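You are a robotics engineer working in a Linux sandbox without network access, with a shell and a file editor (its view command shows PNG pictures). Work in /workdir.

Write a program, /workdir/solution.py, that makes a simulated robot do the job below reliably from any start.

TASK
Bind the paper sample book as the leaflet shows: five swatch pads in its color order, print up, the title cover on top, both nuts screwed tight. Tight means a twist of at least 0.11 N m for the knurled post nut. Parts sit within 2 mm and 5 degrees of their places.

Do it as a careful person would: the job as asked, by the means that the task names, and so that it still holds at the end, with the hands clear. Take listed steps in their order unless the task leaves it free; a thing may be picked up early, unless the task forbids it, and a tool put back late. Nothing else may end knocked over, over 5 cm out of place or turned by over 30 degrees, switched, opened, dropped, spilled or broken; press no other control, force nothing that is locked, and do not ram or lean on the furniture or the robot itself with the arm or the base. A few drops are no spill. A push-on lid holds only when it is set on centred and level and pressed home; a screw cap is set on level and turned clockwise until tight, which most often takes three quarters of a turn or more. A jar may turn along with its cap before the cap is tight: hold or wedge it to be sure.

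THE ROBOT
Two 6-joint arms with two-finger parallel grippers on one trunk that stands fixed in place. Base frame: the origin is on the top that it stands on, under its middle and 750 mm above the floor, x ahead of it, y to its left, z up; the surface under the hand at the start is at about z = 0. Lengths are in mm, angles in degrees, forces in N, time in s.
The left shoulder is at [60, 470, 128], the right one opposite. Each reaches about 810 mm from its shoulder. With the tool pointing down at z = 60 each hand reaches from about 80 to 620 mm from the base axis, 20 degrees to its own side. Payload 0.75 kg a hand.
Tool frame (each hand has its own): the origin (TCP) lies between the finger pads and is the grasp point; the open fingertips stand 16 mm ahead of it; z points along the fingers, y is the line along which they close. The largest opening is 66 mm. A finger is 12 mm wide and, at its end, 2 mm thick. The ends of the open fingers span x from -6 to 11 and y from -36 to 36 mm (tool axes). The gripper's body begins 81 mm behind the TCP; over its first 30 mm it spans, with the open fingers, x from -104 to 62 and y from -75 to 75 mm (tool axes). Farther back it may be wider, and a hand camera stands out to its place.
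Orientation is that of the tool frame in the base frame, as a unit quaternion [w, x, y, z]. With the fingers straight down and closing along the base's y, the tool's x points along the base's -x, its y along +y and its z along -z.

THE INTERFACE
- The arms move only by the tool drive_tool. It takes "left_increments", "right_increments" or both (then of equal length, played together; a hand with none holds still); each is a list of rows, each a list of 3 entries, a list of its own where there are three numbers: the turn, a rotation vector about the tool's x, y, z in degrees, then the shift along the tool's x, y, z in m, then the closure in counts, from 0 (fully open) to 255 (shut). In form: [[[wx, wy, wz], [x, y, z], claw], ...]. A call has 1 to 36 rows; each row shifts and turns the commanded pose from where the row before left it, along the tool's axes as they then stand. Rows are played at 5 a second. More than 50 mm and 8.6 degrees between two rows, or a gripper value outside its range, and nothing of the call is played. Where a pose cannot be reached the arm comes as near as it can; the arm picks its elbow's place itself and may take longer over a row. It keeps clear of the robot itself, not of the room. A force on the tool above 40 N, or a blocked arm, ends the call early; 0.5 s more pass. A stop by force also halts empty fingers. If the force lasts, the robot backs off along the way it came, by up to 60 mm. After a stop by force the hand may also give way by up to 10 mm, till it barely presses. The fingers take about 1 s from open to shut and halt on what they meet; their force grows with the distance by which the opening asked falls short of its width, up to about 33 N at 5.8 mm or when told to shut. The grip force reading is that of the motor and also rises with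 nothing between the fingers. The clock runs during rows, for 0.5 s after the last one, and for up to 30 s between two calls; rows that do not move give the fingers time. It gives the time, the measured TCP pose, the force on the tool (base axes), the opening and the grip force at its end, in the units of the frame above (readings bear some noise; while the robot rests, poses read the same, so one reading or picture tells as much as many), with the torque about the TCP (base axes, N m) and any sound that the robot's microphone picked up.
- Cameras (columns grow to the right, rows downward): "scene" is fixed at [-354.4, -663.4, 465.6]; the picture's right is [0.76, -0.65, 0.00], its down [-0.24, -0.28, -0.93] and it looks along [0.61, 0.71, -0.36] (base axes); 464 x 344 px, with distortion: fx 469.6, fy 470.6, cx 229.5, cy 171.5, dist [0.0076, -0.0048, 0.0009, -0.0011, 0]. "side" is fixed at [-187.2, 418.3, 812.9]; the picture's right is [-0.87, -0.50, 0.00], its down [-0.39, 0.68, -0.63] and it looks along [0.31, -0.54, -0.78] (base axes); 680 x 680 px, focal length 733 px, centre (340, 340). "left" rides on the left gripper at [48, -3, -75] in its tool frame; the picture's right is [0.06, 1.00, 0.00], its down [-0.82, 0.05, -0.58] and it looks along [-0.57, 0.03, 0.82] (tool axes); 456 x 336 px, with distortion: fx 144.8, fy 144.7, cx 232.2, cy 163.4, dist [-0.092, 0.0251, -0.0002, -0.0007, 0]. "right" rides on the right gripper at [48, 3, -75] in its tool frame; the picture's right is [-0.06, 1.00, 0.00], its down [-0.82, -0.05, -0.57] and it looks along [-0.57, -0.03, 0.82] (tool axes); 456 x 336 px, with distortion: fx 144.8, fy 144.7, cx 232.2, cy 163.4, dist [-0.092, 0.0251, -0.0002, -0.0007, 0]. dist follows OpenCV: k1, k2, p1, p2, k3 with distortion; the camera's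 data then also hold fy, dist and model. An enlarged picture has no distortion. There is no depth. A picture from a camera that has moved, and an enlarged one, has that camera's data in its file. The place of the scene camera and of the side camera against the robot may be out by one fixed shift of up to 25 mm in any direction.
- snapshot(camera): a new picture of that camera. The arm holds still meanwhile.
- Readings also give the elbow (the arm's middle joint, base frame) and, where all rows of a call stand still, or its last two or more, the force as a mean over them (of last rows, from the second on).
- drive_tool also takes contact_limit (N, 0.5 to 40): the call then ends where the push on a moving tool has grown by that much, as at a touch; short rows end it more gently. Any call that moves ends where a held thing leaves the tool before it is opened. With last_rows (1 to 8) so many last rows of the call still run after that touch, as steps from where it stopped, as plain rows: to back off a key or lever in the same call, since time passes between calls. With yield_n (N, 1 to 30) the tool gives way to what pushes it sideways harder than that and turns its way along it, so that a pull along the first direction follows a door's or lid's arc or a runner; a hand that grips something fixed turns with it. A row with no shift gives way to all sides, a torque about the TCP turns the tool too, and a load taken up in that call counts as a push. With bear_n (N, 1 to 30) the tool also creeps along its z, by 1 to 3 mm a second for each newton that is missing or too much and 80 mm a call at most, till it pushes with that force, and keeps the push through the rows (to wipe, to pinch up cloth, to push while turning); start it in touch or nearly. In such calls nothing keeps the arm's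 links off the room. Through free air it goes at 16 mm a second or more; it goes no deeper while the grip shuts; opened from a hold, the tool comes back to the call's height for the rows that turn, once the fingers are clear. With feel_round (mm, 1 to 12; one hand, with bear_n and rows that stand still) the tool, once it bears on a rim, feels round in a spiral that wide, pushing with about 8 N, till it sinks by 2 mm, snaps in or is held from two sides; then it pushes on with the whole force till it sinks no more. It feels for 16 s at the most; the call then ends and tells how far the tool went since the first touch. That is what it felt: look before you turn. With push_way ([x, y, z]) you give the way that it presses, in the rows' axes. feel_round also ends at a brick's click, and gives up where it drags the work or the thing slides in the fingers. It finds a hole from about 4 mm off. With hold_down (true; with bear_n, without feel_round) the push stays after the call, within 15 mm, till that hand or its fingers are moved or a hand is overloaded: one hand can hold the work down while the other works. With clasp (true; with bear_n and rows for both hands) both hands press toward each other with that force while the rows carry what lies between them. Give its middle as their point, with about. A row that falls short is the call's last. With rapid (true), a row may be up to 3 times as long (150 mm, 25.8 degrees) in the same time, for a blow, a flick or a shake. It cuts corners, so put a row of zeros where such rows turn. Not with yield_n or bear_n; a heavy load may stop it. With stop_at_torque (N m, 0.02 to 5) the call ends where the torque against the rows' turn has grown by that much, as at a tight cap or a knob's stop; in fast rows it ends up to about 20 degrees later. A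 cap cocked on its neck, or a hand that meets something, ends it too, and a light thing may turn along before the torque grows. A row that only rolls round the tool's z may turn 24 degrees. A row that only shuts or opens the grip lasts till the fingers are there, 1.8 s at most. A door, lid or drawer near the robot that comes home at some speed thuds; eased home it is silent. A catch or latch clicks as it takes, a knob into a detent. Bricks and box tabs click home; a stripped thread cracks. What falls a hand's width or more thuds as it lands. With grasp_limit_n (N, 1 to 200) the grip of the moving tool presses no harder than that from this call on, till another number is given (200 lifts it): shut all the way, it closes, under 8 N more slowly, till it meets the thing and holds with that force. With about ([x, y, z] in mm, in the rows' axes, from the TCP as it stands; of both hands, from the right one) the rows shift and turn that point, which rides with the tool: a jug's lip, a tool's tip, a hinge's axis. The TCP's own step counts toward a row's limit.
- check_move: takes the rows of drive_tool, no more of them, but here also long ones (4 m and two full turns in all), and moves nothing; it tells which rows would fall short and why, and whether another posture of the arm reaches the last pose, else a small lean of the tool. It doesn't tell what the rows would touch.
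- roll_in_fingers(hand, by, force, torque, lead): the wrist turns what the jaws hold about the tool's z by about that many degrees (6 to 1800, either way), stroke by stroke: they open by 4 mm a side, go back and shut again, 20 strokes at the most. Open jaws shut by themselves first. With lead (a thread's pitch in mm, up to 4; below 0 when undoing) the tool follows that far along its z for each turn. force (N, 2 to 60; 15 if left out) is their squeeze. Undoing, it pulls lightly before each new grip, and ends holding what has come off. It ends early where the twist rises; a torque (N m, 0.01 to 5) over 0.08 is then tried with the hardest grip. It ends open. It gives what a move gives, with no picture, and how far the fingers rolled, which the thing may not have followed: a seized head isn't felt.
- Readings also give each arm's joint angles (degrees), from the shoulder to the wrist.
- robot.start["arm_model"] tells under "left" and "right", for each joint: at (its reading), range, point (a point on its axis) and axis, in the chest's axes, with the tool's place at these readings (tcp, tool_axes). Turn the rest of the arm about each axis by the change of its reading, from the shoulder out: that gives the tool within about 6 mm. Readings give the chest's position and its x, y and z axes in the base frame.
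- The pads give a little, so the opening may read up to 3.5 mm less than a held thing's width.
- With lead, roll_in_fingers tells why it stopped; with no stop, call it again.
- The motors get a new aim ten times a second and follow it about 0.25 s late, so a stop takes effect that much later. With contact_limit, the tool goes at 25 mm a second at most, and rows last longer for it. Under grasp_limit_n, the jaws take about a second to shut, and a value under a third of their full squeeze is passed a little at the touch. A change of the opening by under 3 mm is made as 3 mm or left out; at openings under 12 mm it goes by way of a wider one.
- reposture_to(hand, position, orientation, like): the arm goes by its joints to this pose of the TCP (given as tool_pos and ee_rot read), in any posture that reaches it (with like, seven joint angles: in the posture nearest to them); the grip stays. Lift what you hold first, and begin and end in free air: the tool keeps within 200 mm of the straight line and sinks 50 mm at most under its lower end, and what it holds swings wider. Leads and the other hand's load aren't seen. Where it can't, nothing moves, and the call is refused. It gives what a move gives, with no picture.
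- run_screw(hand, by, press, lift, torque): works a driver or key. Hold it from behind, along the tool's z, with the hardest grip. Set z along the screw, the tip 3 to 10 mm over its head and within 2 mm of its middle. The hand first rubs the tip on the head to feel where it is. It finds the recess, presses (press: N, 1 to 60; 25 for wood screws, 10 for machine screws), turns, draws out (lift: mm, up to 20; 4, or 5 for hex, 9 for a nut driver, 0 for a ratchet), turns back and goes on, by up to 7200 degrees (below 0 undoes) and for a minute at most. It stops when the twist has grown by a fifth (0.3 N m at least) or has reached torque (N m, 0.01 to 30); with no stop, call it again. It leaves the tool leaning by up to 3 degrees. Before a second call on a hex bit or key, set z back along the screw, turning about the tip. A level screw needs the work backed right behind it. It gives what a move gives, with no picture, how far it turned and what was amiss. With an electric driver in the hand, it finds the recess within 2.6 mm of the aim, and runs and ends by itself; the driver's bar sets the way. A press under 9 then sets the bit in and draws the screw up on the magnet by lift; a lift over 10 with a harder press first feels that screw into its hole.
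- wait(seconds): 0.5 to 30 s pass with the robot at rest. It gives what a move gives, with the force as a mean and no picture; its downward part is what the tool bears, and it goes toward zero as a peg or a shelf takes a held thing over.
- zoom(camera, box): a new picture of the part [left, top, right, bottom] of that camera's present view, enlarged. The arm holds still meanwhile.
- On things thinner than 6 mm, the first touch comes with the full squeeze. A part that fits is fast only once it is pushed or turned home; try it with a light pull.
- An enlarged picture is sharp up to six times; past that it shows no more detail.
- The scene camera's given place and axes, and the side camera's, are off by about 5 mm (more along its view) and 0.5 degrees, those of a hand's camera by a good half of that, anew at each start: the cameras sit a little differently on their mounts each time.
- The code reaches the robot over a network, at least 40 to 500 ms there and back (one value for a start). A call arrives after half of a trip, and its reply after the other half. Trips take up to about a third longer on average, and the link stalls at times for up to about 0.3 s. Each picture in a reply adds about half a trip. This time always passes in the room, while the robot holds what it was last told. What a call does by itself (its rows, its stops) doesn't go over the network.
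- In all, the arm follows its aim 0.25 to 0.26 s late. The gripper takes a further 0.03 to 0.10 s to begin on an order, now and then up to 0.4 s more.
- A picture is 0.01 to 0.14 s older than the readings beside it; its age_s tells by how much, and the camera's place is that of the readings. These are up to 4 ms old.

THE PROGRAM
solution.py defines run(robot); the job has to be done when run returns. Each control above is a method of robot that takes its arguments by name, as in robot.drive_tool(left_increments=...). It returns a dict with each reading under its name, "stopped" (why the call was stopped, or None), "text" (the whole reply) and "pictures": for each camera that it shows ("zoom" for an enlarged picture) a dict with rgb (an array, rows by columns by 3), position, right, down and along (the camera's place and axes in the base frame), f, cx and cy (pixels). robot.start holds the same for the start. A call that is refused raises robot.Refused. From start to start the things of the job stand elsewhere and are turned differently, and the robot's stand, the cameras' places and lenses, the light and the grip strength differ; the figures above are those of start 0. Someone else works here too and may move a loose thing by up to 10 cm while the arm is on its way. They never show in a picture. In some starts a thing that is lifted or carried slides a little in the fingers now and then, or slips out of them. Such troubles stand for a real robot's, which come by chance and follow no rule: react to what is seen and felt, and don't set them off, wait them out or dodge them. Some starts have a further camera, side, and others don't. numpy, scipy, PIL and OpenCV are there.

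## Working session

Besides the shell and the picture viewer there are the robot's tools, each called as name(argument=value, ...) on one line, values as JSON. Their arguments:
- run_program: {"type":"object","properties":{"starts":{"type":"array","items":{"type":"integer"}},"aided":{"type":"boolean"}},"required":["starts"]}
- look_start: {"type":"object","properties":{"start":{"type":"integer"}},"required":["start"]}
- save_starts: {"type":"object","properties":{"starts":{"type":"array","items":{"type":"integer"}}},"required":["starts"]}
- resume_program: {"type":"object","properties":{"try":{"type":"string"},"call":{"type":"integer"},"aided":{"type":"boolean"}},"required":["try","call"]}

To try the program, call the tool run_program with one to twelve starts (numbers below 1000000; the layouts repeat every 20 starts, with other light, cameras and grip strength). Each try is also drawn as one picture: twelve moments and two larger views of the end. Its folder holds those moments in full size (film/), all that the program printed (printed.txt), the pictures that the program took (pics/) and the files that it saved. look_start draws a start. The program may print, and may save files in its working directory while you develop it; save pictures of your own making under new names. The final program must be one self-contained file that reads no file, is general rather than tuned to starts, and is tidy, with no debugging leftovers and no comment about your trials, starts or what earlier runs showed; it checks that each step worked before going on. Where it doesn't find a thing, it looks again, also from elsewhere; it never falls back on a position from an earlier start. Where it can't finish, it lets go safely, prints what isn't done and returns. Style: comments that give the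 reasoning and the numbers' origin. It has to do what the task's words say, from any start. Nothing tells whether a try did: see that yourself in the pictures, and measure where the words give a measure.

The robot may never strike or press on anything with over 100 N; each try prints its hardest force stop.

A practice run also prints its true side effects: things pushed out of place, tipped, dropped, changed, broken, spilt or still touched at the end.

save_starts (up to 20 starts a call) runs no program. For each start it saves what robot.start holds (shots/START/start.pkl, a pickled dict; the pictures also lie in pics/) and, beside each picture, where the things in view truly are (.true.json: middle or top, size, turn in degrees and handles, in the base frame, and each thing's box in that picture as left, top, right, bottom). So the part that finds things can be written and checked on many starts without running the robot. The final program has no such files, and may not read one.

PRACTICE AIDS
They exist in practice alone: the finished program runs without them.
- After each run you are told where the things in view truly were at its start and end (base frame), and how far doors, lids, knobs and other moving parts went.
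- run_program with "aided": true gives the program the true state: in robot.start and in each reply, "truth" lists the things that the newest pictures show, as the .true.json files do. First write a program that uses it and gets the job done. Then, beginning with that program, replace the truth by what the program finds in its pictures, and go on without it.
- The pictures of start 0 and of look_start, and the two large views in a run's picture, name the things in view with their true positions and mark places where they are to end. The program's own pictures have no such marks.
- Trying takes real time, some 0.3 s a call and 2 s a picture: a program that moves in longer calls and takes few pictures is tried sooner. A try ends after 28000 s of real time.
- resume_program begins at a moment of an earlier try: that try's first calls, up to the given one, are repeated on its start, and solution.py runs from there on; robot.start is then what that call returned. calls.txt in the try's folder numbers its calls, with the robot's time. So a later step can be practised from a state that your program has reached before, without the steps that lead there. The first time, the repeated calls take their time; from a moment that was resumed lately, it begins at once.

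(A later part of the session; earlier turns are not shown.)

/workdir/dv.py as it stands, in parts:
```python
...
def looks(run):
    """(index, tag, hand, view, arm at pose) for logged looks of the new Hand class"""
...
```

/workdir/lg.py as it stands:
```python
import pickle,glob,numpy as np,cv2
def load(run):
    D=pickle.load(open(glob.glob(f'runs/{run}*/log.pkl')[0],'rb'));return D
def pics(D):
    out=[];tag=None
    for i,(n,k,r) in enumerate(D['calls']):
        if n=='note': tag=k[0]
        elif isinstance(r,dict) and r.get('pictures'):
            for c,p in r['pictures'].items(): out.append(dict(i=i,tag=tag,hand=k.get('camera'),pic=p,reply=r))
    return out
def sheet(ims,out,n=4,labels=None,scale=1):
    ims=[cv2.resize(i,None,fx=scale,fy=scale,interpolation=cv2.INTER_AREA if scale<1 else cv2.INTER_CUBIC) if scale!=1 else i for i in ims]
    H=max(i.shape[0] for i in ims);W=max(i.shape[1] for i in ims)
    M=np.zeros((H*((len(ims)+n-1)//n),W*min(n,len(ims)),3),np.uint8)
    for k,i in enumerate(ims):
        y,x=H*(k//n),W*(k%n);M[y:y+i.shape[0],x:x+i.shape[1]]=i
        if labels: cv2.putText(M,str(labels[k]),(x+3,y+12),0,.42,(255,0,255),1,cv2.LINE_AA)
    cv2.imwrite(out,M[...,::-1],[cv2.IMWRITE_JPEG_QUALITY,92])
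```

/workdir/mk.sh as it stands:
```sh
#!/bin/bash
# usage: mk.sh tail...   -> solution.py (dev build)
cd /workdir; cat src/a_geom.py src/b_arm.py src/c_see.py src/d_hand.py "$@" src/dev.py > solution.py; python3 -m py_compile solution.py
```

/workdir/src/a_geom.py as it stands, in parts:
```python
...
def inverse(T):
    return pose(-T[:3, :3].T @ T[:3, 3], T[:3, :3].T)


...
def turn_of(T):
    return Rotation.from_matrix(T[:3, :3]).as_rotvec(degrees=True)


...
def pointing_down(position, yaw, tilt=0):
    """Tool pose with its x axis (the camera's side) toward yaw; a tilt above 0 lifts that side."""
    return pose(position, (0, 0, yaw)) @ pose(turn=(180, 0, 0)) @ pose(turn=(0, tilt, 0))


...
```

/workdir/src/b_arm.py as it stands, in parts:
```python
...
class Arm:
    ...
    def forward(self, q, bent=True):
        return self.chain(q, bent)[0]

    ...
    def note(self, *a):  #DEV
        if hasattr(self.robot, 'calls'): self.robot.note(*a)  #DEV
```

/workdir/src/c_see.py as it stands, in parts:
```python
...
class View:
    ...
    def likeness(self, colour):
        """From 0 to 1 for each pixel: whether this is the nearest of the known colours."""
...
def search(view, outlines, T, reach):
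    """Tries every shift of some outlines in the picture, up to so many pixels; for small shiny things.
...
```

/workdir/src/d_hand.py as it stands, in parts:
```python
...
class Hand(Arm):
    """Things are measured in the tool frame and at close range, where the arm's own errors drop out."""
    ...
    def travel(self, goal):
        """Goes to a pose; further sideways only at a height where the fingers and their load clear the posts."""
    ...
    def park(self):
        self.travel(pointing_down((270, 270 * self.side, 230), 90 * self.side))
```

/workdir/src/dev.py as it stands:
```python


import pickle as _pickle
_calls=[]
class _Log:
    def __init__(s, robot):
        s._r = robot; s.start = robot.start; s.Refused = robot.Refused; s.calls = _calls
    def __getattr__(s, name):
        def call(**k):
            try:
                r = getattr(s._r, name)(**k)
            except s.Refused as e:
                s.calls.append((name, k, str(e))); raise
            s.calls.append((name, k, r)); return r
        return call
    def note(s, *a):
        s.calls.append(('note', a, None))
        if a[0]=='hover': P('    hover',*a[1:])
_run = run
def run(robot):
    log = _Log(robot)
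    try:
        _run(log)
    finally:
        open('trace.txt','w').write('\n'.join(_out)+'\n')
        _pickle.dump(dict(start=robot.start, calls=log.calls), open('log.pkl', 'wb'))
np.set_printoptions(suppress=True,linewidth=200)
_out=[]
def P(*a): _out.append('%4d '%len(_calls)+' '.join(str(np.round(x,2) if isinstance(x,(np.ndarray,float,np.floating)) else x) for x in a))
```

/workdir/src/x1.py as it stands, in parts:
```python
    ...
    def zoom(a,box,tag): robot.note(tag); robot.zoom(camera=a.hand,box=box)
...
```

```bash
cd /workdir && sed -n '/  post /,$p' runs/018_start5/trace.txt | grep -v "nutfits" | sed 's/  */ /g' | cut -c1-150 | awk '/open/{o=$0;next} /hover/{h=$3;next} {if($2=="roll") print $0, "| h",h, "|", substr(o,11,42); else print}' | cut -c1-200; grep "roll\|STOP\|sunk\|shaken\|onpost\|end\|held nut" runs/018_start111/trace.txt | tail -52 | sed 's/  */ /g' | cut -c1-100
```

```text
 431 post 0.94 [ 2.47 0.65 -0.39] [-1.6 1.34]
 438 nut [ 51.16 -135.31 8.24] [-0.01 -0. 1. ]
 444 grip 17.2 [ 2.05 -0.27 11.94]
 449 heldnut 0.81 [ 0.67 0.04 26.29] [ 1.88 -0.17 12.09] 0.75
 458 tip [-0.17 -0.14 0. ]
 463 sunk [-0.29 -0.37 -3.61 -0.72 0.23 0.05] [-1.9 -3.9 1.8]
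 464 shaken [ 0.21 -0.87 -3.61 0.18 -0. -0.41] [ 0.2 0.2 -2. ]
 467 onpost 0.51 [ 1.03 0.23 -3.2 ] [ 2.06 -0.18 11.67] 1.19
 468 roll 120 119.01 lag 0.47 M [0.22, -0.08, 0.03] [ 1.8 -1.1 -0.1] 17.2 22.8 [ 0.93 0.37 15.27] [] | h 2 | 
 472 turned 0.62 [-1.13 -0.84 -3.33] [ 1.3 -0.3 11.6] 0.72
 480 roll 150 149.49 lag 0.2 M [-0.06, 0.01, 0.04] [ 0.4 1.3 -0.7] 16.3 9.4 [-0.87 0.47 11.47] [] | h 1 | 0.58 [-0.17 0.1 -3.45] [ 1.22 0.41 11.42] 
 488 roll 150 149.22 lag 0.36 M [-0.06, -0.01, 0.05] [0.1 3. 0. ] 16.2 9.5 [-0.57 0.67 11.77] [] | h 0 | 0.59 [ 0.17 0.57 -3.86] [0.12 0.51 8.53] 0
 496 roll 150 148.84 lag 0.64 M [-0.03, -0.01, 0.03] [-0.7 1.9 0.1] 17.2 9.5 [-0.47 0.87 11.27] [] | h 0 | 0.57 [ 0.2 0.56 -4.23] [0.32 0.27 8.81] 0.
 504 roll 150 149.28 lag 0.26 M [-0.11, -0.01, 0.02] [-0.7 -0.3 -0.6] 17.2 9.9 [-0.67 0.37 11.77] [] | h 0 | 0.57 [-0.05 0.43 -4.64] [-0.25 0.49 9.42] 
 513 roll 150 149.5 lag 0.33 M [-0.12, 0.17, 0.0] [-0.6 2.1 -0.7] 16.2 9.9 [-1.37 0.47 11.77] [] | h 1 | 0.56 [ 0.89 0.53 -4.96] [1.04 0.17 9.63] 0
 523 roll 150 149.19 lag 0.58 M [-0.14, 0.07, 0.07] [-1.1 2.8 0.4] 17.2 9.2 [-1.07 -0.63 12.77] [] | h 2 | 0.56 [ 1.71 0.09 -5.44] [-0.03 1.82 10.12]
 531 roll 150 149.33 lag 0.24 M [-0.17, 0.14, 0.0] [ 0.5 2.2 -0.5] 17.5 9.9 [-0.97 -0.63 12.97] [] | h 0 | 0.56 [ 1.66 0.29 -5.55] [ 0.06 0.24 11.43]
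 539 roll 150 149.54 lag 0.14 M [-0.14, 0.08, 0.02] [ 0.8 2.2 -0.7] 17.2 9.4 [-0.47 -0.53 12.87] [] | h 0 | 0.55 [ 1.84 0.71 -5.75] [ 0.13 0.4 11.93] 
 547 roll 150 149.27 lag 0.12 M [-0.14, 0.08, 0.08] [-0.8 -0.5 -0.1] 17.3 9.8 [-0.47 -0.63 13.37] [] | h 0 | 0.54 [ 1.65 0.32 -6.22] [ 0.01 0.28 12.49]
 556 roll 150 149.46 lag 0.27 M [-0.18, 0.17, 0.02] [-0.3 2.6 0.2] 17.6 9.8 [-1.17 -0.13 13.37] [] | h 1 | 0.49 [ 1.83 0.43 -6.26] [-0.04 1.15 12.84]
 569 roll 150 149.47 lag 0.1 M [-0.16, 0.04, 0.02] [ 1.3 3.1 -0.4] 17.2 9.2 [ 0.63 -1.13 11.17] [] | h 5 | 0.48 [ 1.72 0.41 -6.93] [ 0.05 0.53 14.51]
 577 roll 150 149.51 lag 0.15 M [-0.14, 0.01, 0.03] [0.1 0.6 0.2] 17.2 10.5 [-0.07 -0.93 11.27] [] | h 0 | 0.49 [ 1.95 0.53 -6.95] [ 0.21 0.29 11.22]
 586 roll 150 149.35 lag 0.24 M [-0.1, 0.06, 0.04] [-1.4 1.5 -0.1] 17.5 10.2 [-0.87 -0.53 11.37] [] | h 1 | 0.49 [ 1.88 0.33 -7.28] [ 0.74 1.24 11.66]
 594 roll 150 149.3 lag 0.26 M [-0.16, 0.04, 0.13] [-1.1 3.6 -0.3] 17.3 9.9 [-2.07 0.17 11.97] [] | h 0 | 0.48 [ 1.8 0.35 -7.85] [ 0.27 0.09 12.22] 
 606 roll 150 149.21 lag 0.34 M [0.11, -0.14, 0.1] [-0.9 -2.9 0.4] 17.6 10.4 [ 1.03 -1.03 13.37] [] | h 4 | 0.47 [ 1.72 0.31 -7.95] [-0.24 0.9 12.84] 
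 614 roll 150 149.58 lag -0.04 M [-0.03, 0.0, 0.03] [-1. 5.4 0.1] 13.8 8.6 [-2.87 2.17 13.87] [] | h 0 | 0.48 [ 0.87 -0.01 -7.96] [-0.37 0.86 14.33
 623 STOP stopped in row 12 (right hand): the held thing left the tool; the commanded pose is now the measured one
 623 roll 150 114.66 lag 0.0 M [0.18, -0.03, -0.06] [-2.1 -3.4 -1.1] 0.0 3.6 [-0.77 -1.33 13.77] [] | h 1 | 0.49 [ 2.04 0.46 -8. ] [ 0.93 1.71 14.66] 
 624 roll 4 2.93 lag 1.07 M [0.1, -0.08, 0.04] [-1.2 -1.2 -0.1] 0.0 3.6 [-1.37 -0.83 13.87] [] | h 1 | 0.49 [ 2.04 0.46 -8. ] [ 0.93 1.71 14.66] 
 625 roll 4 4.35 lag 0.72 M [-0.03, 0.07, 0.02] [-1.9 0.5 -0.4] 0.0 3.5 [-1.57 -0.83 13.87] [] | h 1 | 0.49 [ 2.04 0.46 -8. ] [ 0.93 1.71 14.66] 
 626 roll 4 3.87 lag 0.85 M [0.01, 0.06, 0.03] [-0.6 1.2 0.4] 0.0 3.0 [-1.77 -0.73 13.87] [] | h 1 | 0.49 [ 2.04 0.46 -8. ] [ 0.93 1.71 14.66] 
 627 roll 4 4.4 lag 0.45 M [-0.03, 0.07, 0.03] [-1.5 0.9 0.2] 0.0 3.8 [-2.27 -0.53 13.67] [] | h 1 | 0.49 [ 2.04 0.46 -8. ] [ 0.93 1.71 14.66] 
 628 roll 4 3.99 lag 0.46 M [0.01, 0.09, 0.04] [-0.6 0.3 -0.2] 0.0 3.2 [-2.27 -0.53 13.67] [] | h 1 | 0.49 [ 2.04 0.46 -8. ] [ 0.93 1.71 14.66] 
 629 roll 4 3.41 lag 1.05 M [0.15, -0.13, 0.03] [-3.2 -3.4 -0.8] 0.0 3.7 [-3.07 -0.33 13.87] [] | h 1 | 0.49 [ 2.04 0.46 -8. ] [ 0.93 1.71 14.66] 
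 633 end 0.57 [-0.59 -2.49 -8.47] [ 0.84 1.33 15.04] 1.45
 645 post 1.0 [-3.98 0.42 0.19] [-1.54 1.57]
 652 nut [ 127.03 -160.11 19.54] [-0.01 0. 1. ]
 659 grip 16.9 [ 1.19 -0.72 10.05]
 664 heldnut 0.84 [-0.25 -2.67 21.52] [ 0.98 -0.17 9.99] 0.66
 670 tip [ 0.3 -0.01 0. ]
 685 sunk [-0.07 0.5 -3.89 -0.13 -0.28 0.14] [-0.9 -5.2 2.5]
 686 shaken [ 0.13 1.1 -5.79 0.27 -0.03 -0.01] [-1.4 -3.1 4.9]
 689 onpost 0.52 [-0.89 0.18 -4.29] [ 1.15 -0.2 8.49] 0.74
 690 roll 120 119.49 lag 0.79 M [-0.21, 0.05, 0.04] [2. 4.4 7. ] 16.7 22.2 [ 0.59 0.88 10.4 ] [] | h 12 | 0.49 [ 2.04 0.46 -8. ] [ 0.93 1.71 14.66] 
 694 turned 0.6 [-1.6 -0.82 -4.07] [1.7 0.62 4.47] 0.54
 703 roll 150 149.56 lag 0.72 M [0.29, -0.07, 0.02] [-3.3 -6.5 -0.7] 17.1 16.0 [ 0.29 0.08 11.2 ] [] | h 2 | 0.61 [-0.51 0.35 -3.95] [ 0.1 -0.25 4.46] 
 718 roll 150 149.19 lag 1.23 M [-0.12, 0.18, 0.04] [-0.4 1.3 -0.5] 16.1 14.9 [ 0.29 0.28 11.7 ] [] | h 7 | 0.34 [0.75 1.88 8.18] [ 1.63 -0.89 -3.28] 
 726 roll 150 149.62 lag 0.89 M [0.07, 0.02, 0.08] [-1.5 -0.7 -0.1] 15.9 15.6 [ 1.19 -0.42 11.4 ] [] | h 0 | 0.34 [1.12 2.45 7.62] [-0.14 0.31 -3.21] 2
 734 roll 150 149.22 lag 0.92 M [0.13, 0.05, 0.05] [-0.8 0.3 0.2] 17.1 15.9 [ 1.99 -0.02 11.1 ] [] | h 0 | 0.34 [1.07 2.15 7.12] [ 0.49 0.37 -2.61] 2
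 742 roll 150 149.21 lag 1.02 M [0.14, 0.05, -0.01] [-1. -0.9 -0.2] 16.9 15.6 [ 1.69 0.08 10.9 ] [] | h 0 | 0.32 [0.66 2.56 7.5 ] [-0.09 0.31 -3.1 ] 1
 750 roll 150 149.37 lag 1.02 M [0.0, 0.15, 0.01] [2.4 4.9 0.2] 15.9 16.2 [ 1.49 0.48 10.7 ] [] | h 0 | 0.32 [0.6 2.53 6.8 ] [ 0.04 0.22 -2.8 ] 1.
 758 roll 150 149.1 lag 1.19 M [-0.07, 0.13, 0.03] [-0.7 1.3 0.8] 17.1 15.9 [ 0.79 -0.12 11.1 ] [] | h 0 | 0.35 [0.29 2.25 6.52] [-0.31 -0.27 -2.42] 
 770 roll 150 149.12 lag 1.16 M [-0.15, -0.01, 0.04] [0.4 4.6 0.1] 16.6 15.6 [ 0.09 -0.02 10.5 ] [] | h 4 | 0.31 [1.2 2.46 6.23] [ 0.25 0.77 -2.33] 1.
 779 roll 150 149.6 lag 1.08 M [-0.09, 0.09, 0.03] [-0.4 2.3 0.9] 15.9 16.3 [ 1.09 -0.32 10.1 ] [] | h 1 | 0.38 [1.17 2.55 5.83] [-1. -0.21 -2.82] 1.
 787 roll 150 149.58 lag 0.82 M [-0.16, 0.15, 0.02] [ 0. 2.5 -1.1] 17.1 15.8 [ 1.19 -0.32 9.9 ] [] | h 0 | 0.34 [1.25 2.6 5.55] [-0.46 0.3 -2.65] 1.3
 799 roll 150 149.21 lag 1.16 M [0.13, -0.05, 0.06] [-0.1 -1.4 0.2] 17.2 15.9 [ 1.99 -0.52 11.4 ] [] | h 4 | 0.36 [1.16 2.6 4.97] [-0.89 0.25 -2.86] 2.
 807 roll 150 149.35 lag 1.02 M [0.15, -0.06, 0.04] [-1.4 -1.7 -0.5] 16.9 15.7 [ 1.79 -0.12 11.4 ] [] | h 0 | 0.34 [0.82 2.29 4.7 ] [ 0.15 -0.1 -0.3 ] 1
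 815 roll 150 149.23 lag 1.09 M [0.03, 0.07, 0.02] [-1.7 0.1 -0.2] 17.3 15.9 [ 1.39 0.18 11.5 ] [] | h 0 | 0.32 [0.56 2.47 4.35] [-0.52 0.28 0.35] 1.
 823 roll 150 148.86 lag 1.38 M [0.06, 0.06, 0.11] [-2.1 -0.9 0.1] 17.3 16.8 [-0.11 0.68 11.9 ] [] | h 0 | 0.35 [0.68 2.49 4.16] [0.47 0.55 0.84] 1.6
 833 STOP stopped in row 4 (right hand): the torque grew by the amount asked; the commanded pose is now the measured one
 833 roll 150 24.22 lag 0.0 M [0.16, -0.11, -0.07] [-0.7 -3.3 0. ] 16.9 15.1 [ 2.39 -2.02 13.2 ] [] | h 2 | 0.34 [0.89 2.41 4.06] [0.79 0.58 0.84] 1.6
 834 roll 4 2.97 lag 1.03 M [0.13, -0.08, 0.08] [-0.5 -2.5 0.7] 16.5 15.7 [ 2.29 -2.42 13.2 ] [] | h 2 | 0.34 [0.89 2.41 4.06] [0.79 0.58 0.84] 1.6
 835 roll 4 3.99 lag 1.04 M [0.12, -0.09, 0.11] [-2.9 -6.9 0.3] 16.3 15.3 [ 2.19 -3.22 13. ] [] | h 2 | 0.34 [0.89 2.41 4.06] [0.79 0.58 0.84] 1.6
 836 roll 4 3.95 lag 1.08 M [-0.08, 0.11, 0.06] [-1.4 -1.8 7.8] 16.1 15.1 [ 1.79 -3.52 12.9 ] [] | h 2 | 0.34 [0.89 2.41 4.06] [0.79 0.58 0.84] 1.6
 837 roll 4 3.73 lag 1.35 M [0.09, 0.03, 0.13] [-2.3 -6.7 6.1] 15.9 15.6 [ 1.39 -3.62 12.7 ] [] | h 2 | 0.34 [0.89 2.41 4.06] [0.79 0.58 0.84] 1.6
 838 roll 4 3.71 lag 1.64 M [0.11, -0.04, 0.17] [-2.8 -5.8 5.5] 15.8 15.8 [ 1.19 -3.62 12.7 ] [] | h 2 | 0.34 [0.89 2.41 4.06] [0.79 0.58 0.84] 1.6
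 839 roll 4 4.57 lag 1.08 M [0.02, 0.1, 0.07] [-0.3 -4.6 6.5] 15.1 16.4 [ 0.79 -3.72 12.6 ] [] | h 2 | 0.34 [0.89 2.41 4.06] [0.79 0.58 0.84] 1.6
 843 end 0.38 [-0.49 1.56 4.25] [-3.35 0.86 1.6 ] 1.66
 441 shaken [ 0.19 -0.09 -4.08 0.52 -0.24 -0.05] [ 3.1 6.4 -1.1]
 444 onpost 0.52 [ 0.42 0.32 -3.35] [ 1.78 -0.16 10.76] 1.47
 445 roll 120 118.96 lag 1.12 M [-0.02, -0.05, 0.01] [ 4.3 5.2 -2.2] 16.1 24.3 [ 0.42 -0.19 14.43] [
 457 roll 150 149.53 lag 0.56 M [0.18, -0.03, 0.03] [ 0.3 -0.3 0.3] 16.9 9.7 [-0.78 0.11 11.53] []
 465 roll 150 148.99 lag 1.12 M [-0.06, -0.04, 0.01] [-0.6 -0.7 0.6] 17.3 9.5 [-0.48 -0.29 11.33] []
 473 roll 150 149.08 lag 1.04 M [0.01, -0.04, 0.02] [-1.2 0.2 0.5] 16.3 9.3 [-0.78 -0.99 11.23] []
 481 roll 150 149.29 lag 0.98 M [0.0, -0.1, 0.05] [-0.2 -1.9 -0.6] 16.9 9.5 [-0.08 -0.39 11.33] []
 490 roll 150 149.66 lag 0.73 M [-0.01, 0.01, 0.01] [-0.9 1.1 -0.1] 17.5 9.7 [-0.78 -0.69 11.33] []
 498 roll 150 149.21 lag 1.05 M [0.05, -0.11, 0.07] [-1.5 -1. 0.4] 16.3 9.8 [-0.78 -0.59 11.33] []
 506 roll 150 149.49 lag 0.66 M [0.14, 0.01, 0.05] [-0.6 -1.7 -0.3] 16.1 9.9 [-0.28 -0.89 11.23] []
 515 roll 150 149.87 lag 0.49 M [0.15, -0.11, 0.04] [-1.5 0.6 1.3] 16.3 10.0 [-1.78 0.11 11.03] []
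 523 roll 150 149.26 lag 0.96 M [0.11, 0.01, 0.02] [-0.6 1.8 0. ] 17.5 9.7 [-0.58 -1.19 11.03] []
 531 roll 150 149.33 lag 0.77 M [0.03, 0.04, 0.02] [ 0.4 2.1 -1. ] 16.5 9.5 [-0.88 -0.89 11.13] []
 539 roll 150 149.78 lag 0.64 M [-0.13, 0.12, 0.04] [ 0.5 5.3 -0.7] 16.3 9.7 [-1.08 -0.49 10.83] []
 548 roll 150 149.7 lag 0.82 M [0.14, -0.07, 0.04] [-0.2 0.4 -0.1] 17.3 9.6 [ 0.12 -0.69 10.73] []
 556 roll 150 149.01 lag 1.06 M [-0.04, -0.11, 0.07] [-0.9 0.4 0.5] 17.3 9.8 [-0.18 -0.59 10.63] []
 566 roll 150 149.27 lag 1.01 M [0.0, 0.05, 0.08] [-0.4 7.1 0.9] 15.4 9.5 [-3.68 1.61 10.43] []
 575 STOP stopped in row 15 (right hand): the held thing left the tool; the commanded pose is now th
 575 roll 150 149.48 lag 0.0 M [0.11, -0.06, -0.05] [-1.5 -0.4 0.2] 0.0 4.4 [-8.48 2.41 11.53] []
 576 roll 4 3.55 lag 0.45 M [-0.04, -0.01, 0.01] [-1.7 -1.4 -0.2] 0.0 4.3 [-9.08 2.91 11.63] []
 577 roll 4 3.95 lag 0.5 M [0.06, -0.06, 0.04] [-1.7 -0.8 -1.1] 0.0 3.9 [-9.18 2.91 11.63] []
 578 roll 4 4.06 lag 0.43 M [0.06, -0.07, 0.06] [-1.6 -0.7 -0.5] 0.0 3.9 [-9.48 3.11 11.63] []
 579 roll 4 3.83 lag 0.61 M [-0.08, 0.02, 0.08] [-1.3 2.1 0.1] 0.0 3.8 [-10.28 3.31 11.73] []
 580 roll 4 4.15 lag 0.46 M [-0.14, 0.11, -0.02] [-0.9 3. 4. ] 0.0 4.0 [-10.48 3.71 11.73] []
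 581 roll 4 3.52 lag 0.94 M [-0.01, -0.01, 0.1] [-2.4 0.8 -0.5] 0.0 4.2 [-10.88 4.11 11.83] []
 585 end 0.02 [-2.86 -6.38 -4.85] [-2.1 1.47 9.82] 0.66
 633 sunk [ 0.42 -0.29 -0.9 -0.57 0.26 -0.13] [ -3.7 -10.5 -1.3]
 634 shaken [ 1.42 0.81 -4.3 0.5 -0.11 -0.35] [ 4.7 12.8 2.3]
 637 onpost 0.51 [-0.29 1.54 -3.49] [ 3.07 -0.19 10.5 ] 0.68
 638 roll 120 119.23 lag 0.6 M [-0.18, -0.05, 0.05] [ 2.3 4.3 -2. ] 16.3 21.6 [ 1.32 1.91 14.04] []
 649 roll 150 149.29 lag 0.72 M [0.1, -0.16, 0.03] [-1. -2.9 0.5] 16.1 15.6 [ 0.12 1.91 12.84] []
 657 roll 150 149.0 lag 0.9 M [0.05, -0.13, 0.06] [ 0.2 -0.3 -0.7] 17.1 15.6 [ 0.62 1.71 12.94] []
 665 roll 150 149.37 lag 0.82 M [-0.18, 0.05, 0.02] [1.7 4.4 0.2] 17.1 16.1 [ 1.12 2.11 14.04] []
 674 roll 150 149.15 lag 0.86 M [0.01, -0.12, 0.03] [-1. -3.2 -1.1] 16.1 15.5 [ 2.52 2.41 11.64] []
 682 roll 150 149.12 lag 0.88 M [-0.25, 0.03, -0.01] [0.9 3.7 0.6] 16.9 15.5 [ 1.52 3.01 11.44] []
 692 roll 150 149.14 lag 0.73 M [0.2, -0.11, 0.01] [-1.1 0. -0.2] 16.9 16.0 [ 0.82 2.41 11.74] []
 701 roll 150 149.38 lag 0.73 M [0.04, 0.05, 0.03] [-2.4 -1.9 -0.2] 16.1 16.0 [-0.08 1.71 11.33] []
 709 roll 150 149.51 lag 0.31 M [-0.09, 0.06, -0.02] [ 0.2 3.6 -0.6] 16.1 16.0 [-0.38 1.91 11.54] []
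 718 roll 150 149.59 lag 0.5 M [-0.04, 0.14, -0.01] [ 1.2 6.5 -0.3] 17.3 16.2 [-1.38 1.31 11.74] []
 728 roll 150 149.58 lag 0.43 M [0.28, -0.04, 0.02] [-1.1 -5.1 0.3] 17.1 15.9 [-1.58 0.91 13.24] []
 737 roll 150 149.54 lag 0.44 M [-0.12, 0.13, 0.01] [-0.6 4.1 0.3] 16.9 15.3 [-1.68 1.41 13.64] []
 748 roll 150 149.46 lag 0.63 M [0.2, -0.12, 0.07] [-1.4 1.1 0.1] 17.1 16.1 [-0.88 1.11 9.94] []
 757 roll 150 149.38 lag 0.72 M [0.21, 0.04, 0.02] [-3.6 -8.9 0.1] 17.1 16.0 [ 0.42 1.71 11.74] []
 769 STOP stopped in row 12 (right hand): the torque grew by the amount asked; the commanded pose is
 769 roll 150 108.9 lag 0.0 M [0.05, -0.06, -0.06] [-1.4 -0.5 -0.2] 17.1 17.7 [ 2.82 3.21 10.64] []
 770 roll 4 2.99 lag 1.01 M [-0.22, 0.13, 0.17] [1. 4.4 4.8] 17.1 17.5 [ 3.02 2.81 10.54] []
 771 roll 4 4.17 lag 0.84 M [0.05, 0.02, 0.12] [1.3 2.8 1.6] 16.9 17.7 [ 3.62 2.81 10.74] []
 772 roll 4 3.85 lag 0.99 M [0.14, -0.13, 0.14] [-2.7 -8.6 0. ] 17.3 18.3 [ 3.52 2.61 10.84] []
 773 roll 4 3.93 lag 1.06 M [-0.13, 0.06, 0.1] [-0.6 -0.5 1.1] 17.3 18.5 [ 3.62 2.41 10.83] []
 774 roll 4 4.04 lag 1.02 M [-0.16, 0.08, 0.09] [1.6 0. 0.6] 17.3 18.5 [ 3.42 2.31 10.64] []
 775 roll 4 4.12 lag 0.91 M [0.0, -0.11, 0.1] [-0.6 -3.9 0.2] 17.3 18.5 [ 3.72 2.21 10.64] []
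 779 end 0.36 [-2.2 0.93 3.35] [ 2.49 -0.28 0.3 ] 3.02
```

```bash
cd /workdir && python3 - <<'E'
from dv import *
ims=[];lab=[]
for run,ids in(('018_start5',(466,476,552,688,693,709,828)),('018_start111',(443,520,636,700,764))):
    L=looks(run)
    for j in ids:
        i=min((i for i in L if L[i]['tag'] in('onpost','open','turned')),key=lambda i:abs(i-j));v=L[i]['v']
        ims+=[L[i]['pic']['rgb'],(np.dstack([v.likeness('brass')]*2+[v.hidden*.5])*255).astype(np.uint8)];lab+=[L[i]['tag']+str(i)]*2
sheet(ims,'v/t1.jpg',6,lab,.6)
E
```

```text
(no output)
```

View /workdir/v/t1.jpg

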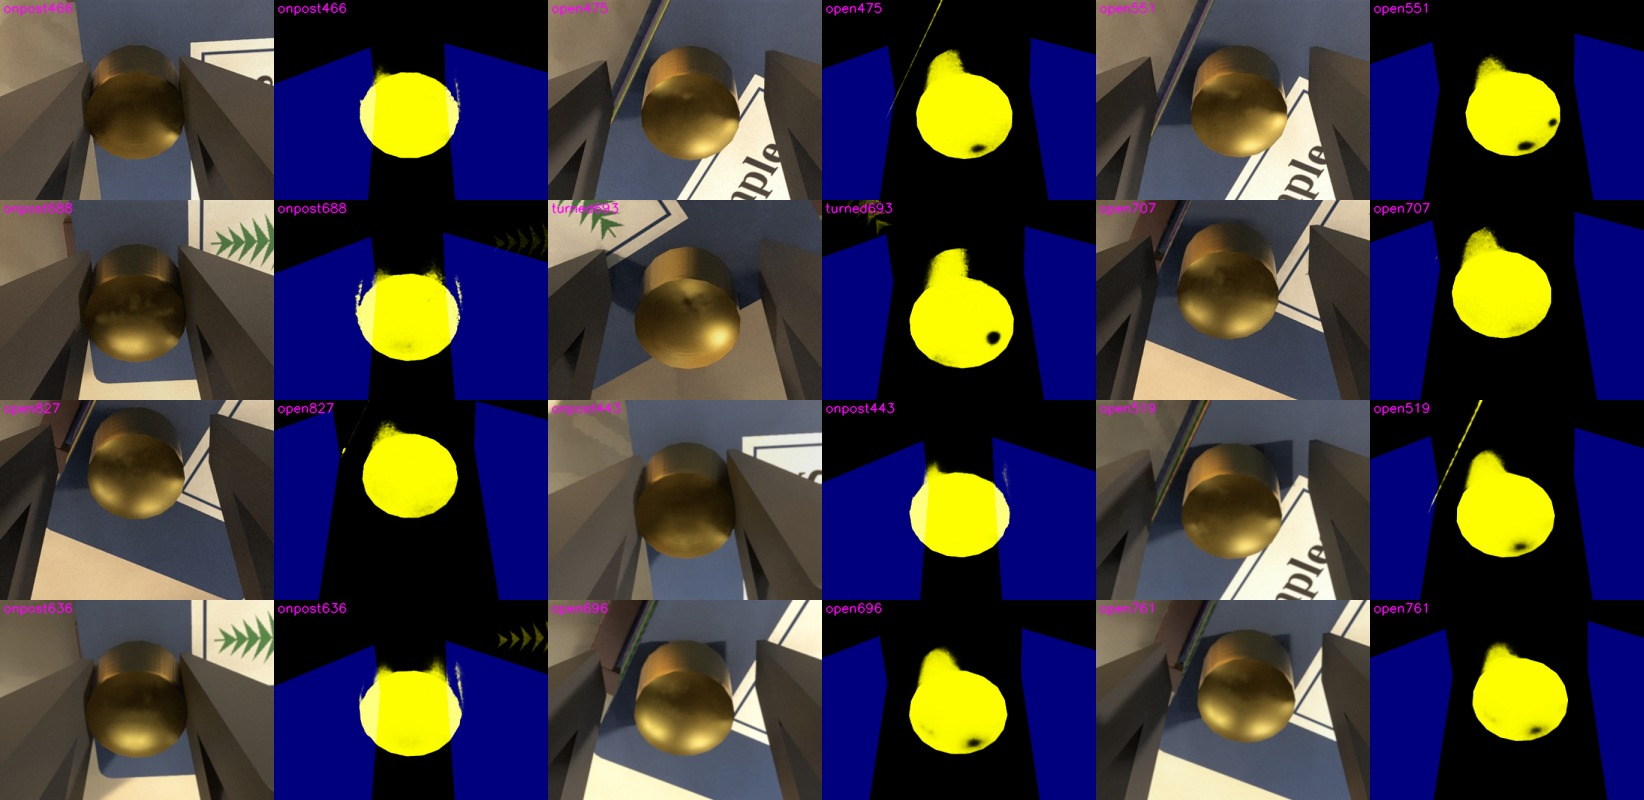

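```bash
cd /workdir && cat > src/x8.py <<'E'
def run(robot):
    H={h:Hand(robot,h) for h in('left','right')}
    for a in H.values(): a.park()
    a=H['right'];a.travel(pointing_down((180,-130,150),183));shown=0
    for p in((89,-40),(85,-65),(70,-20),(100,0),(58,-100),(155,-41)):
        out=[]
        for yaw,tilt in((183,0),(183,15),(213,0),(153,0),(123,0),(93,0),(-87,0),(-57,0),(3,0)):
            res=''
            for z in(75,19):
                step=inverse(a.forward(a.aim,False))@pointing_down((*p,z),yaw,tilt)
                r=robot.check_move(right_increments=[[turn_of(step).tolist(),(step[:3,3]/1000).tolist(),108]])
                import re
                m=re.search(r'short by ([\d.]+) mm and ([\d.]+)',r['text']);res+=' '+(m.group(1) if m else 'ok')
                if shown<1 or m and shown<3: P({k:v for k,v in r.items()});shown+=1
            out.append('%d/%d:%s'%(yaw,tilt,res))
        P(p,' | '.join(out))
    a.travel(pointing_down((150,-200,40),183))
    for c in('scene','left'): robot.zoom(camera=c,box=[130,60,330,210] if c=='scene' else [0,0,456,336])
    robot.note('leaf')
    a.park()
E
./mk.sh src/x8.py
```

```text
(no output)
```

run_program(starts=[2])

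```text
start 2: the program ran to its end; ended at 35 s after 117 calls; force stops 0; side effects: none; picture: runs/019_start2/film.png
truly, at the start (base frame, mm): purple swatch pad middle [372.0, 241.0, 24.0], turned -87.0 degrees; green swatch pad middle [202.0, 231.0, 24.0], turned -87.0 degrees; yellow swatch pad middle [228.0, -219.0, 24.0], turned -87.0 degrees; orange swatch pad middle [398.0, -209.0, 24.0], turned 93.0 degrees; red swatch pad middle [287.0, 236.0, 24.0], turned 93.0 degrees; title cover middle [385.0, 16.0, 21.0], turned -87.0 degrees; knurled post nut middle [146.0, -15.0, 7.0], turned -21.0 degrees; knurled post nut middle [134.0, -68.0, 7.0], turned 114.0 degrees; back cover middle [275.0, 10.0, 38.0], turned -87.0 degrees; sample book board middle [300.0, 11.0, 10.0], turned -87.0 degrees; white swatch pad middle [313.0, -214.0, 24.0], turned -87.0 degrees; leaflet middle [585.0, -26.0, 133.0], turned -83.0 degrees
truly, at the end (base frame, mm): purple swatch pad middle [372.0, 241.0, 24.0], turned -87.0 degrees; green swatch pad middle [202.0, 231.0, 24.0], turned -87.0 degrees; yellow swatch pad middle [228.0, -219.0, 24.0], turned -87.0 degrees; orange swatch pad middle [398.0, -209.0, 24.0], turned 93.0 degrees; red swatch pad middle [287.0, 236.0, 24.0], turned 93.0 degrees; title cover middle [385.0, 16.0, 21.0], turned -87.0 degrees; knurled post nut middle [146.0, -15.0, 7.0], turned -21.0 degrees; knurled post nut middle [134.0, -68.0, 7.0], turned 114.0 degrees; white swatch pad middle [313.0, -214.0, 24.0], turned -87.0 degrees; back cover middle [275.0, 10.0, 38.0], turned -87.0 degrees; sample book board middle [300.0, 11.0, 10.0], turned -87.0 degrees; leaflet middle [585.0, -26.0, 133.0], turned -83.0 degrees
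```

```bash
cd /workdir && cat runs/019_start2/trace.txt | head -100; ls src; wc -l src/*.py; cat mk.sh
```

```text
   4 {'stopped': None, 'text': 'every row is in reach', 'every row is in reach': '', 'pictures': {}}
   9 {'stopped': None, 'text': "right hand would fall short: row 1 (row 1: the arm would meet the robot's body; short by 4.0 mm and 1.0 degrees; no clear posture reaches the last pose from here; it does with the tool turned by [-8.0, 13.0, 0.0] degrees about the base axes)", 'right hand would fall short': "row 1 (row 1: the arm would meet the robot's body; short by 4.0 mm and 1.0 degrees; no clear posture reaches the last pose from here; it does with the tool turned by [-8.0, 13.0, 0.0] degrees about the base axes)", 'pictures': {}}
  15 {'stopped': None, 'text': "right hand would fall short: row 1 (row 1: the arm would meet the robot's body; short by 7.0 mm and 3.0 degrees; no clear posture reaches the last pose from here; it does with the tool turned by [-1.0, 15.0, 0.0] degrees about the base axes)", 'right hand would fall short': "row 1 (row 1: the arm would meet the robot's body; short by 7.0 mm and 3.0 degrees; no clear posture reaches the last pose from here; it does with the tool turned by [-1.0, 15.0, 0.0] degrees about the base axes)", 'pictures': {}}
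  21 (89, -40) 183/0: ok ok | 183/15: ok ok | 213/0: ok 4.0 | 153/0: ok ok | 123/0: ok ok | 93/0: ok 7.0 | -87/0: ok 8.0 | -57/0: ok ok | 3/0: ok 25.0
  39 (85, -65) 183/0: ok ok | 183/15: ok ok | 213/0: ok ok | 153/0: ok ok | 123/0: ok ok | 93/0: ok ok | -87/0: ok ok | -57/0: ok ok | 3/0: ok ok
  57 (70, -20) 183/0: ok 8.0 | 183/15: ok ok | 213/0: ok 27.0 | 153/0: ok 5.0 | 123/0: ok 15.0 | 93/0: 7.0 28.0 | -87/0: 6.0 33.0 | -57/0: ok 26.0 | 3/0: 30.0 44.0
  75 (100, 0) 183/0: ok ok | 183/15: ok ok | 213/0: ok ok | 153/0: ok ok | 123/0: ok ok | 93/0: ok 5.0 | -87/0: ok 4.0 | -57/0: ok ok | 3/0: ok 25.0
  93 (58, -100) 183/0: ok ok | 183/15: ok ok | 213/0: ok ok | 153/0: ok ok | 123/0: ok ok | 93/0: 3.0 4.0 | -87/0: ok ok | -57/0: ok 11.0 | 3/0: ok ok
 111 (155, -41) 183/0: ok ok | 183/15: ok ok | 213/0: ok ok | 153/0: ok ok | 123/0: ok ok | 93/0: ok ok | -87/0: ok ok | -57/0: ok ok | 3/0: ok ok
a_geom.py
b_arm.py
c_see.py
d_hand.py
dev.py
e_book.py
x1.py
x2.py
x3.py
x4.py
x5.py
x6.py
x7.py
x8.py
   53 src/a_geom.py
  235 src/b_arm.py
  331 src/c_see.py
   78 src/d_hand.py
   29 src/dev.py
  161 src/e_book.py
   35 src/x1.py
   89 src/x2.py
   22 src/x3.py
   33 src/x4.py
   44 src/x5.py
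   28 src/x6.py
   92 src/x7.py
   20 src/x8.py
 1250 total
#!/bin/bash
# usage: mk.sh tail...   -> solution.py (dev build)
cd /workdir; cat src/a_geom.py src/b_arm.py src/c_see.py src/d_hand.py "$@" src/dev.py > solution.py; python3 -m py_compile solution.py
```

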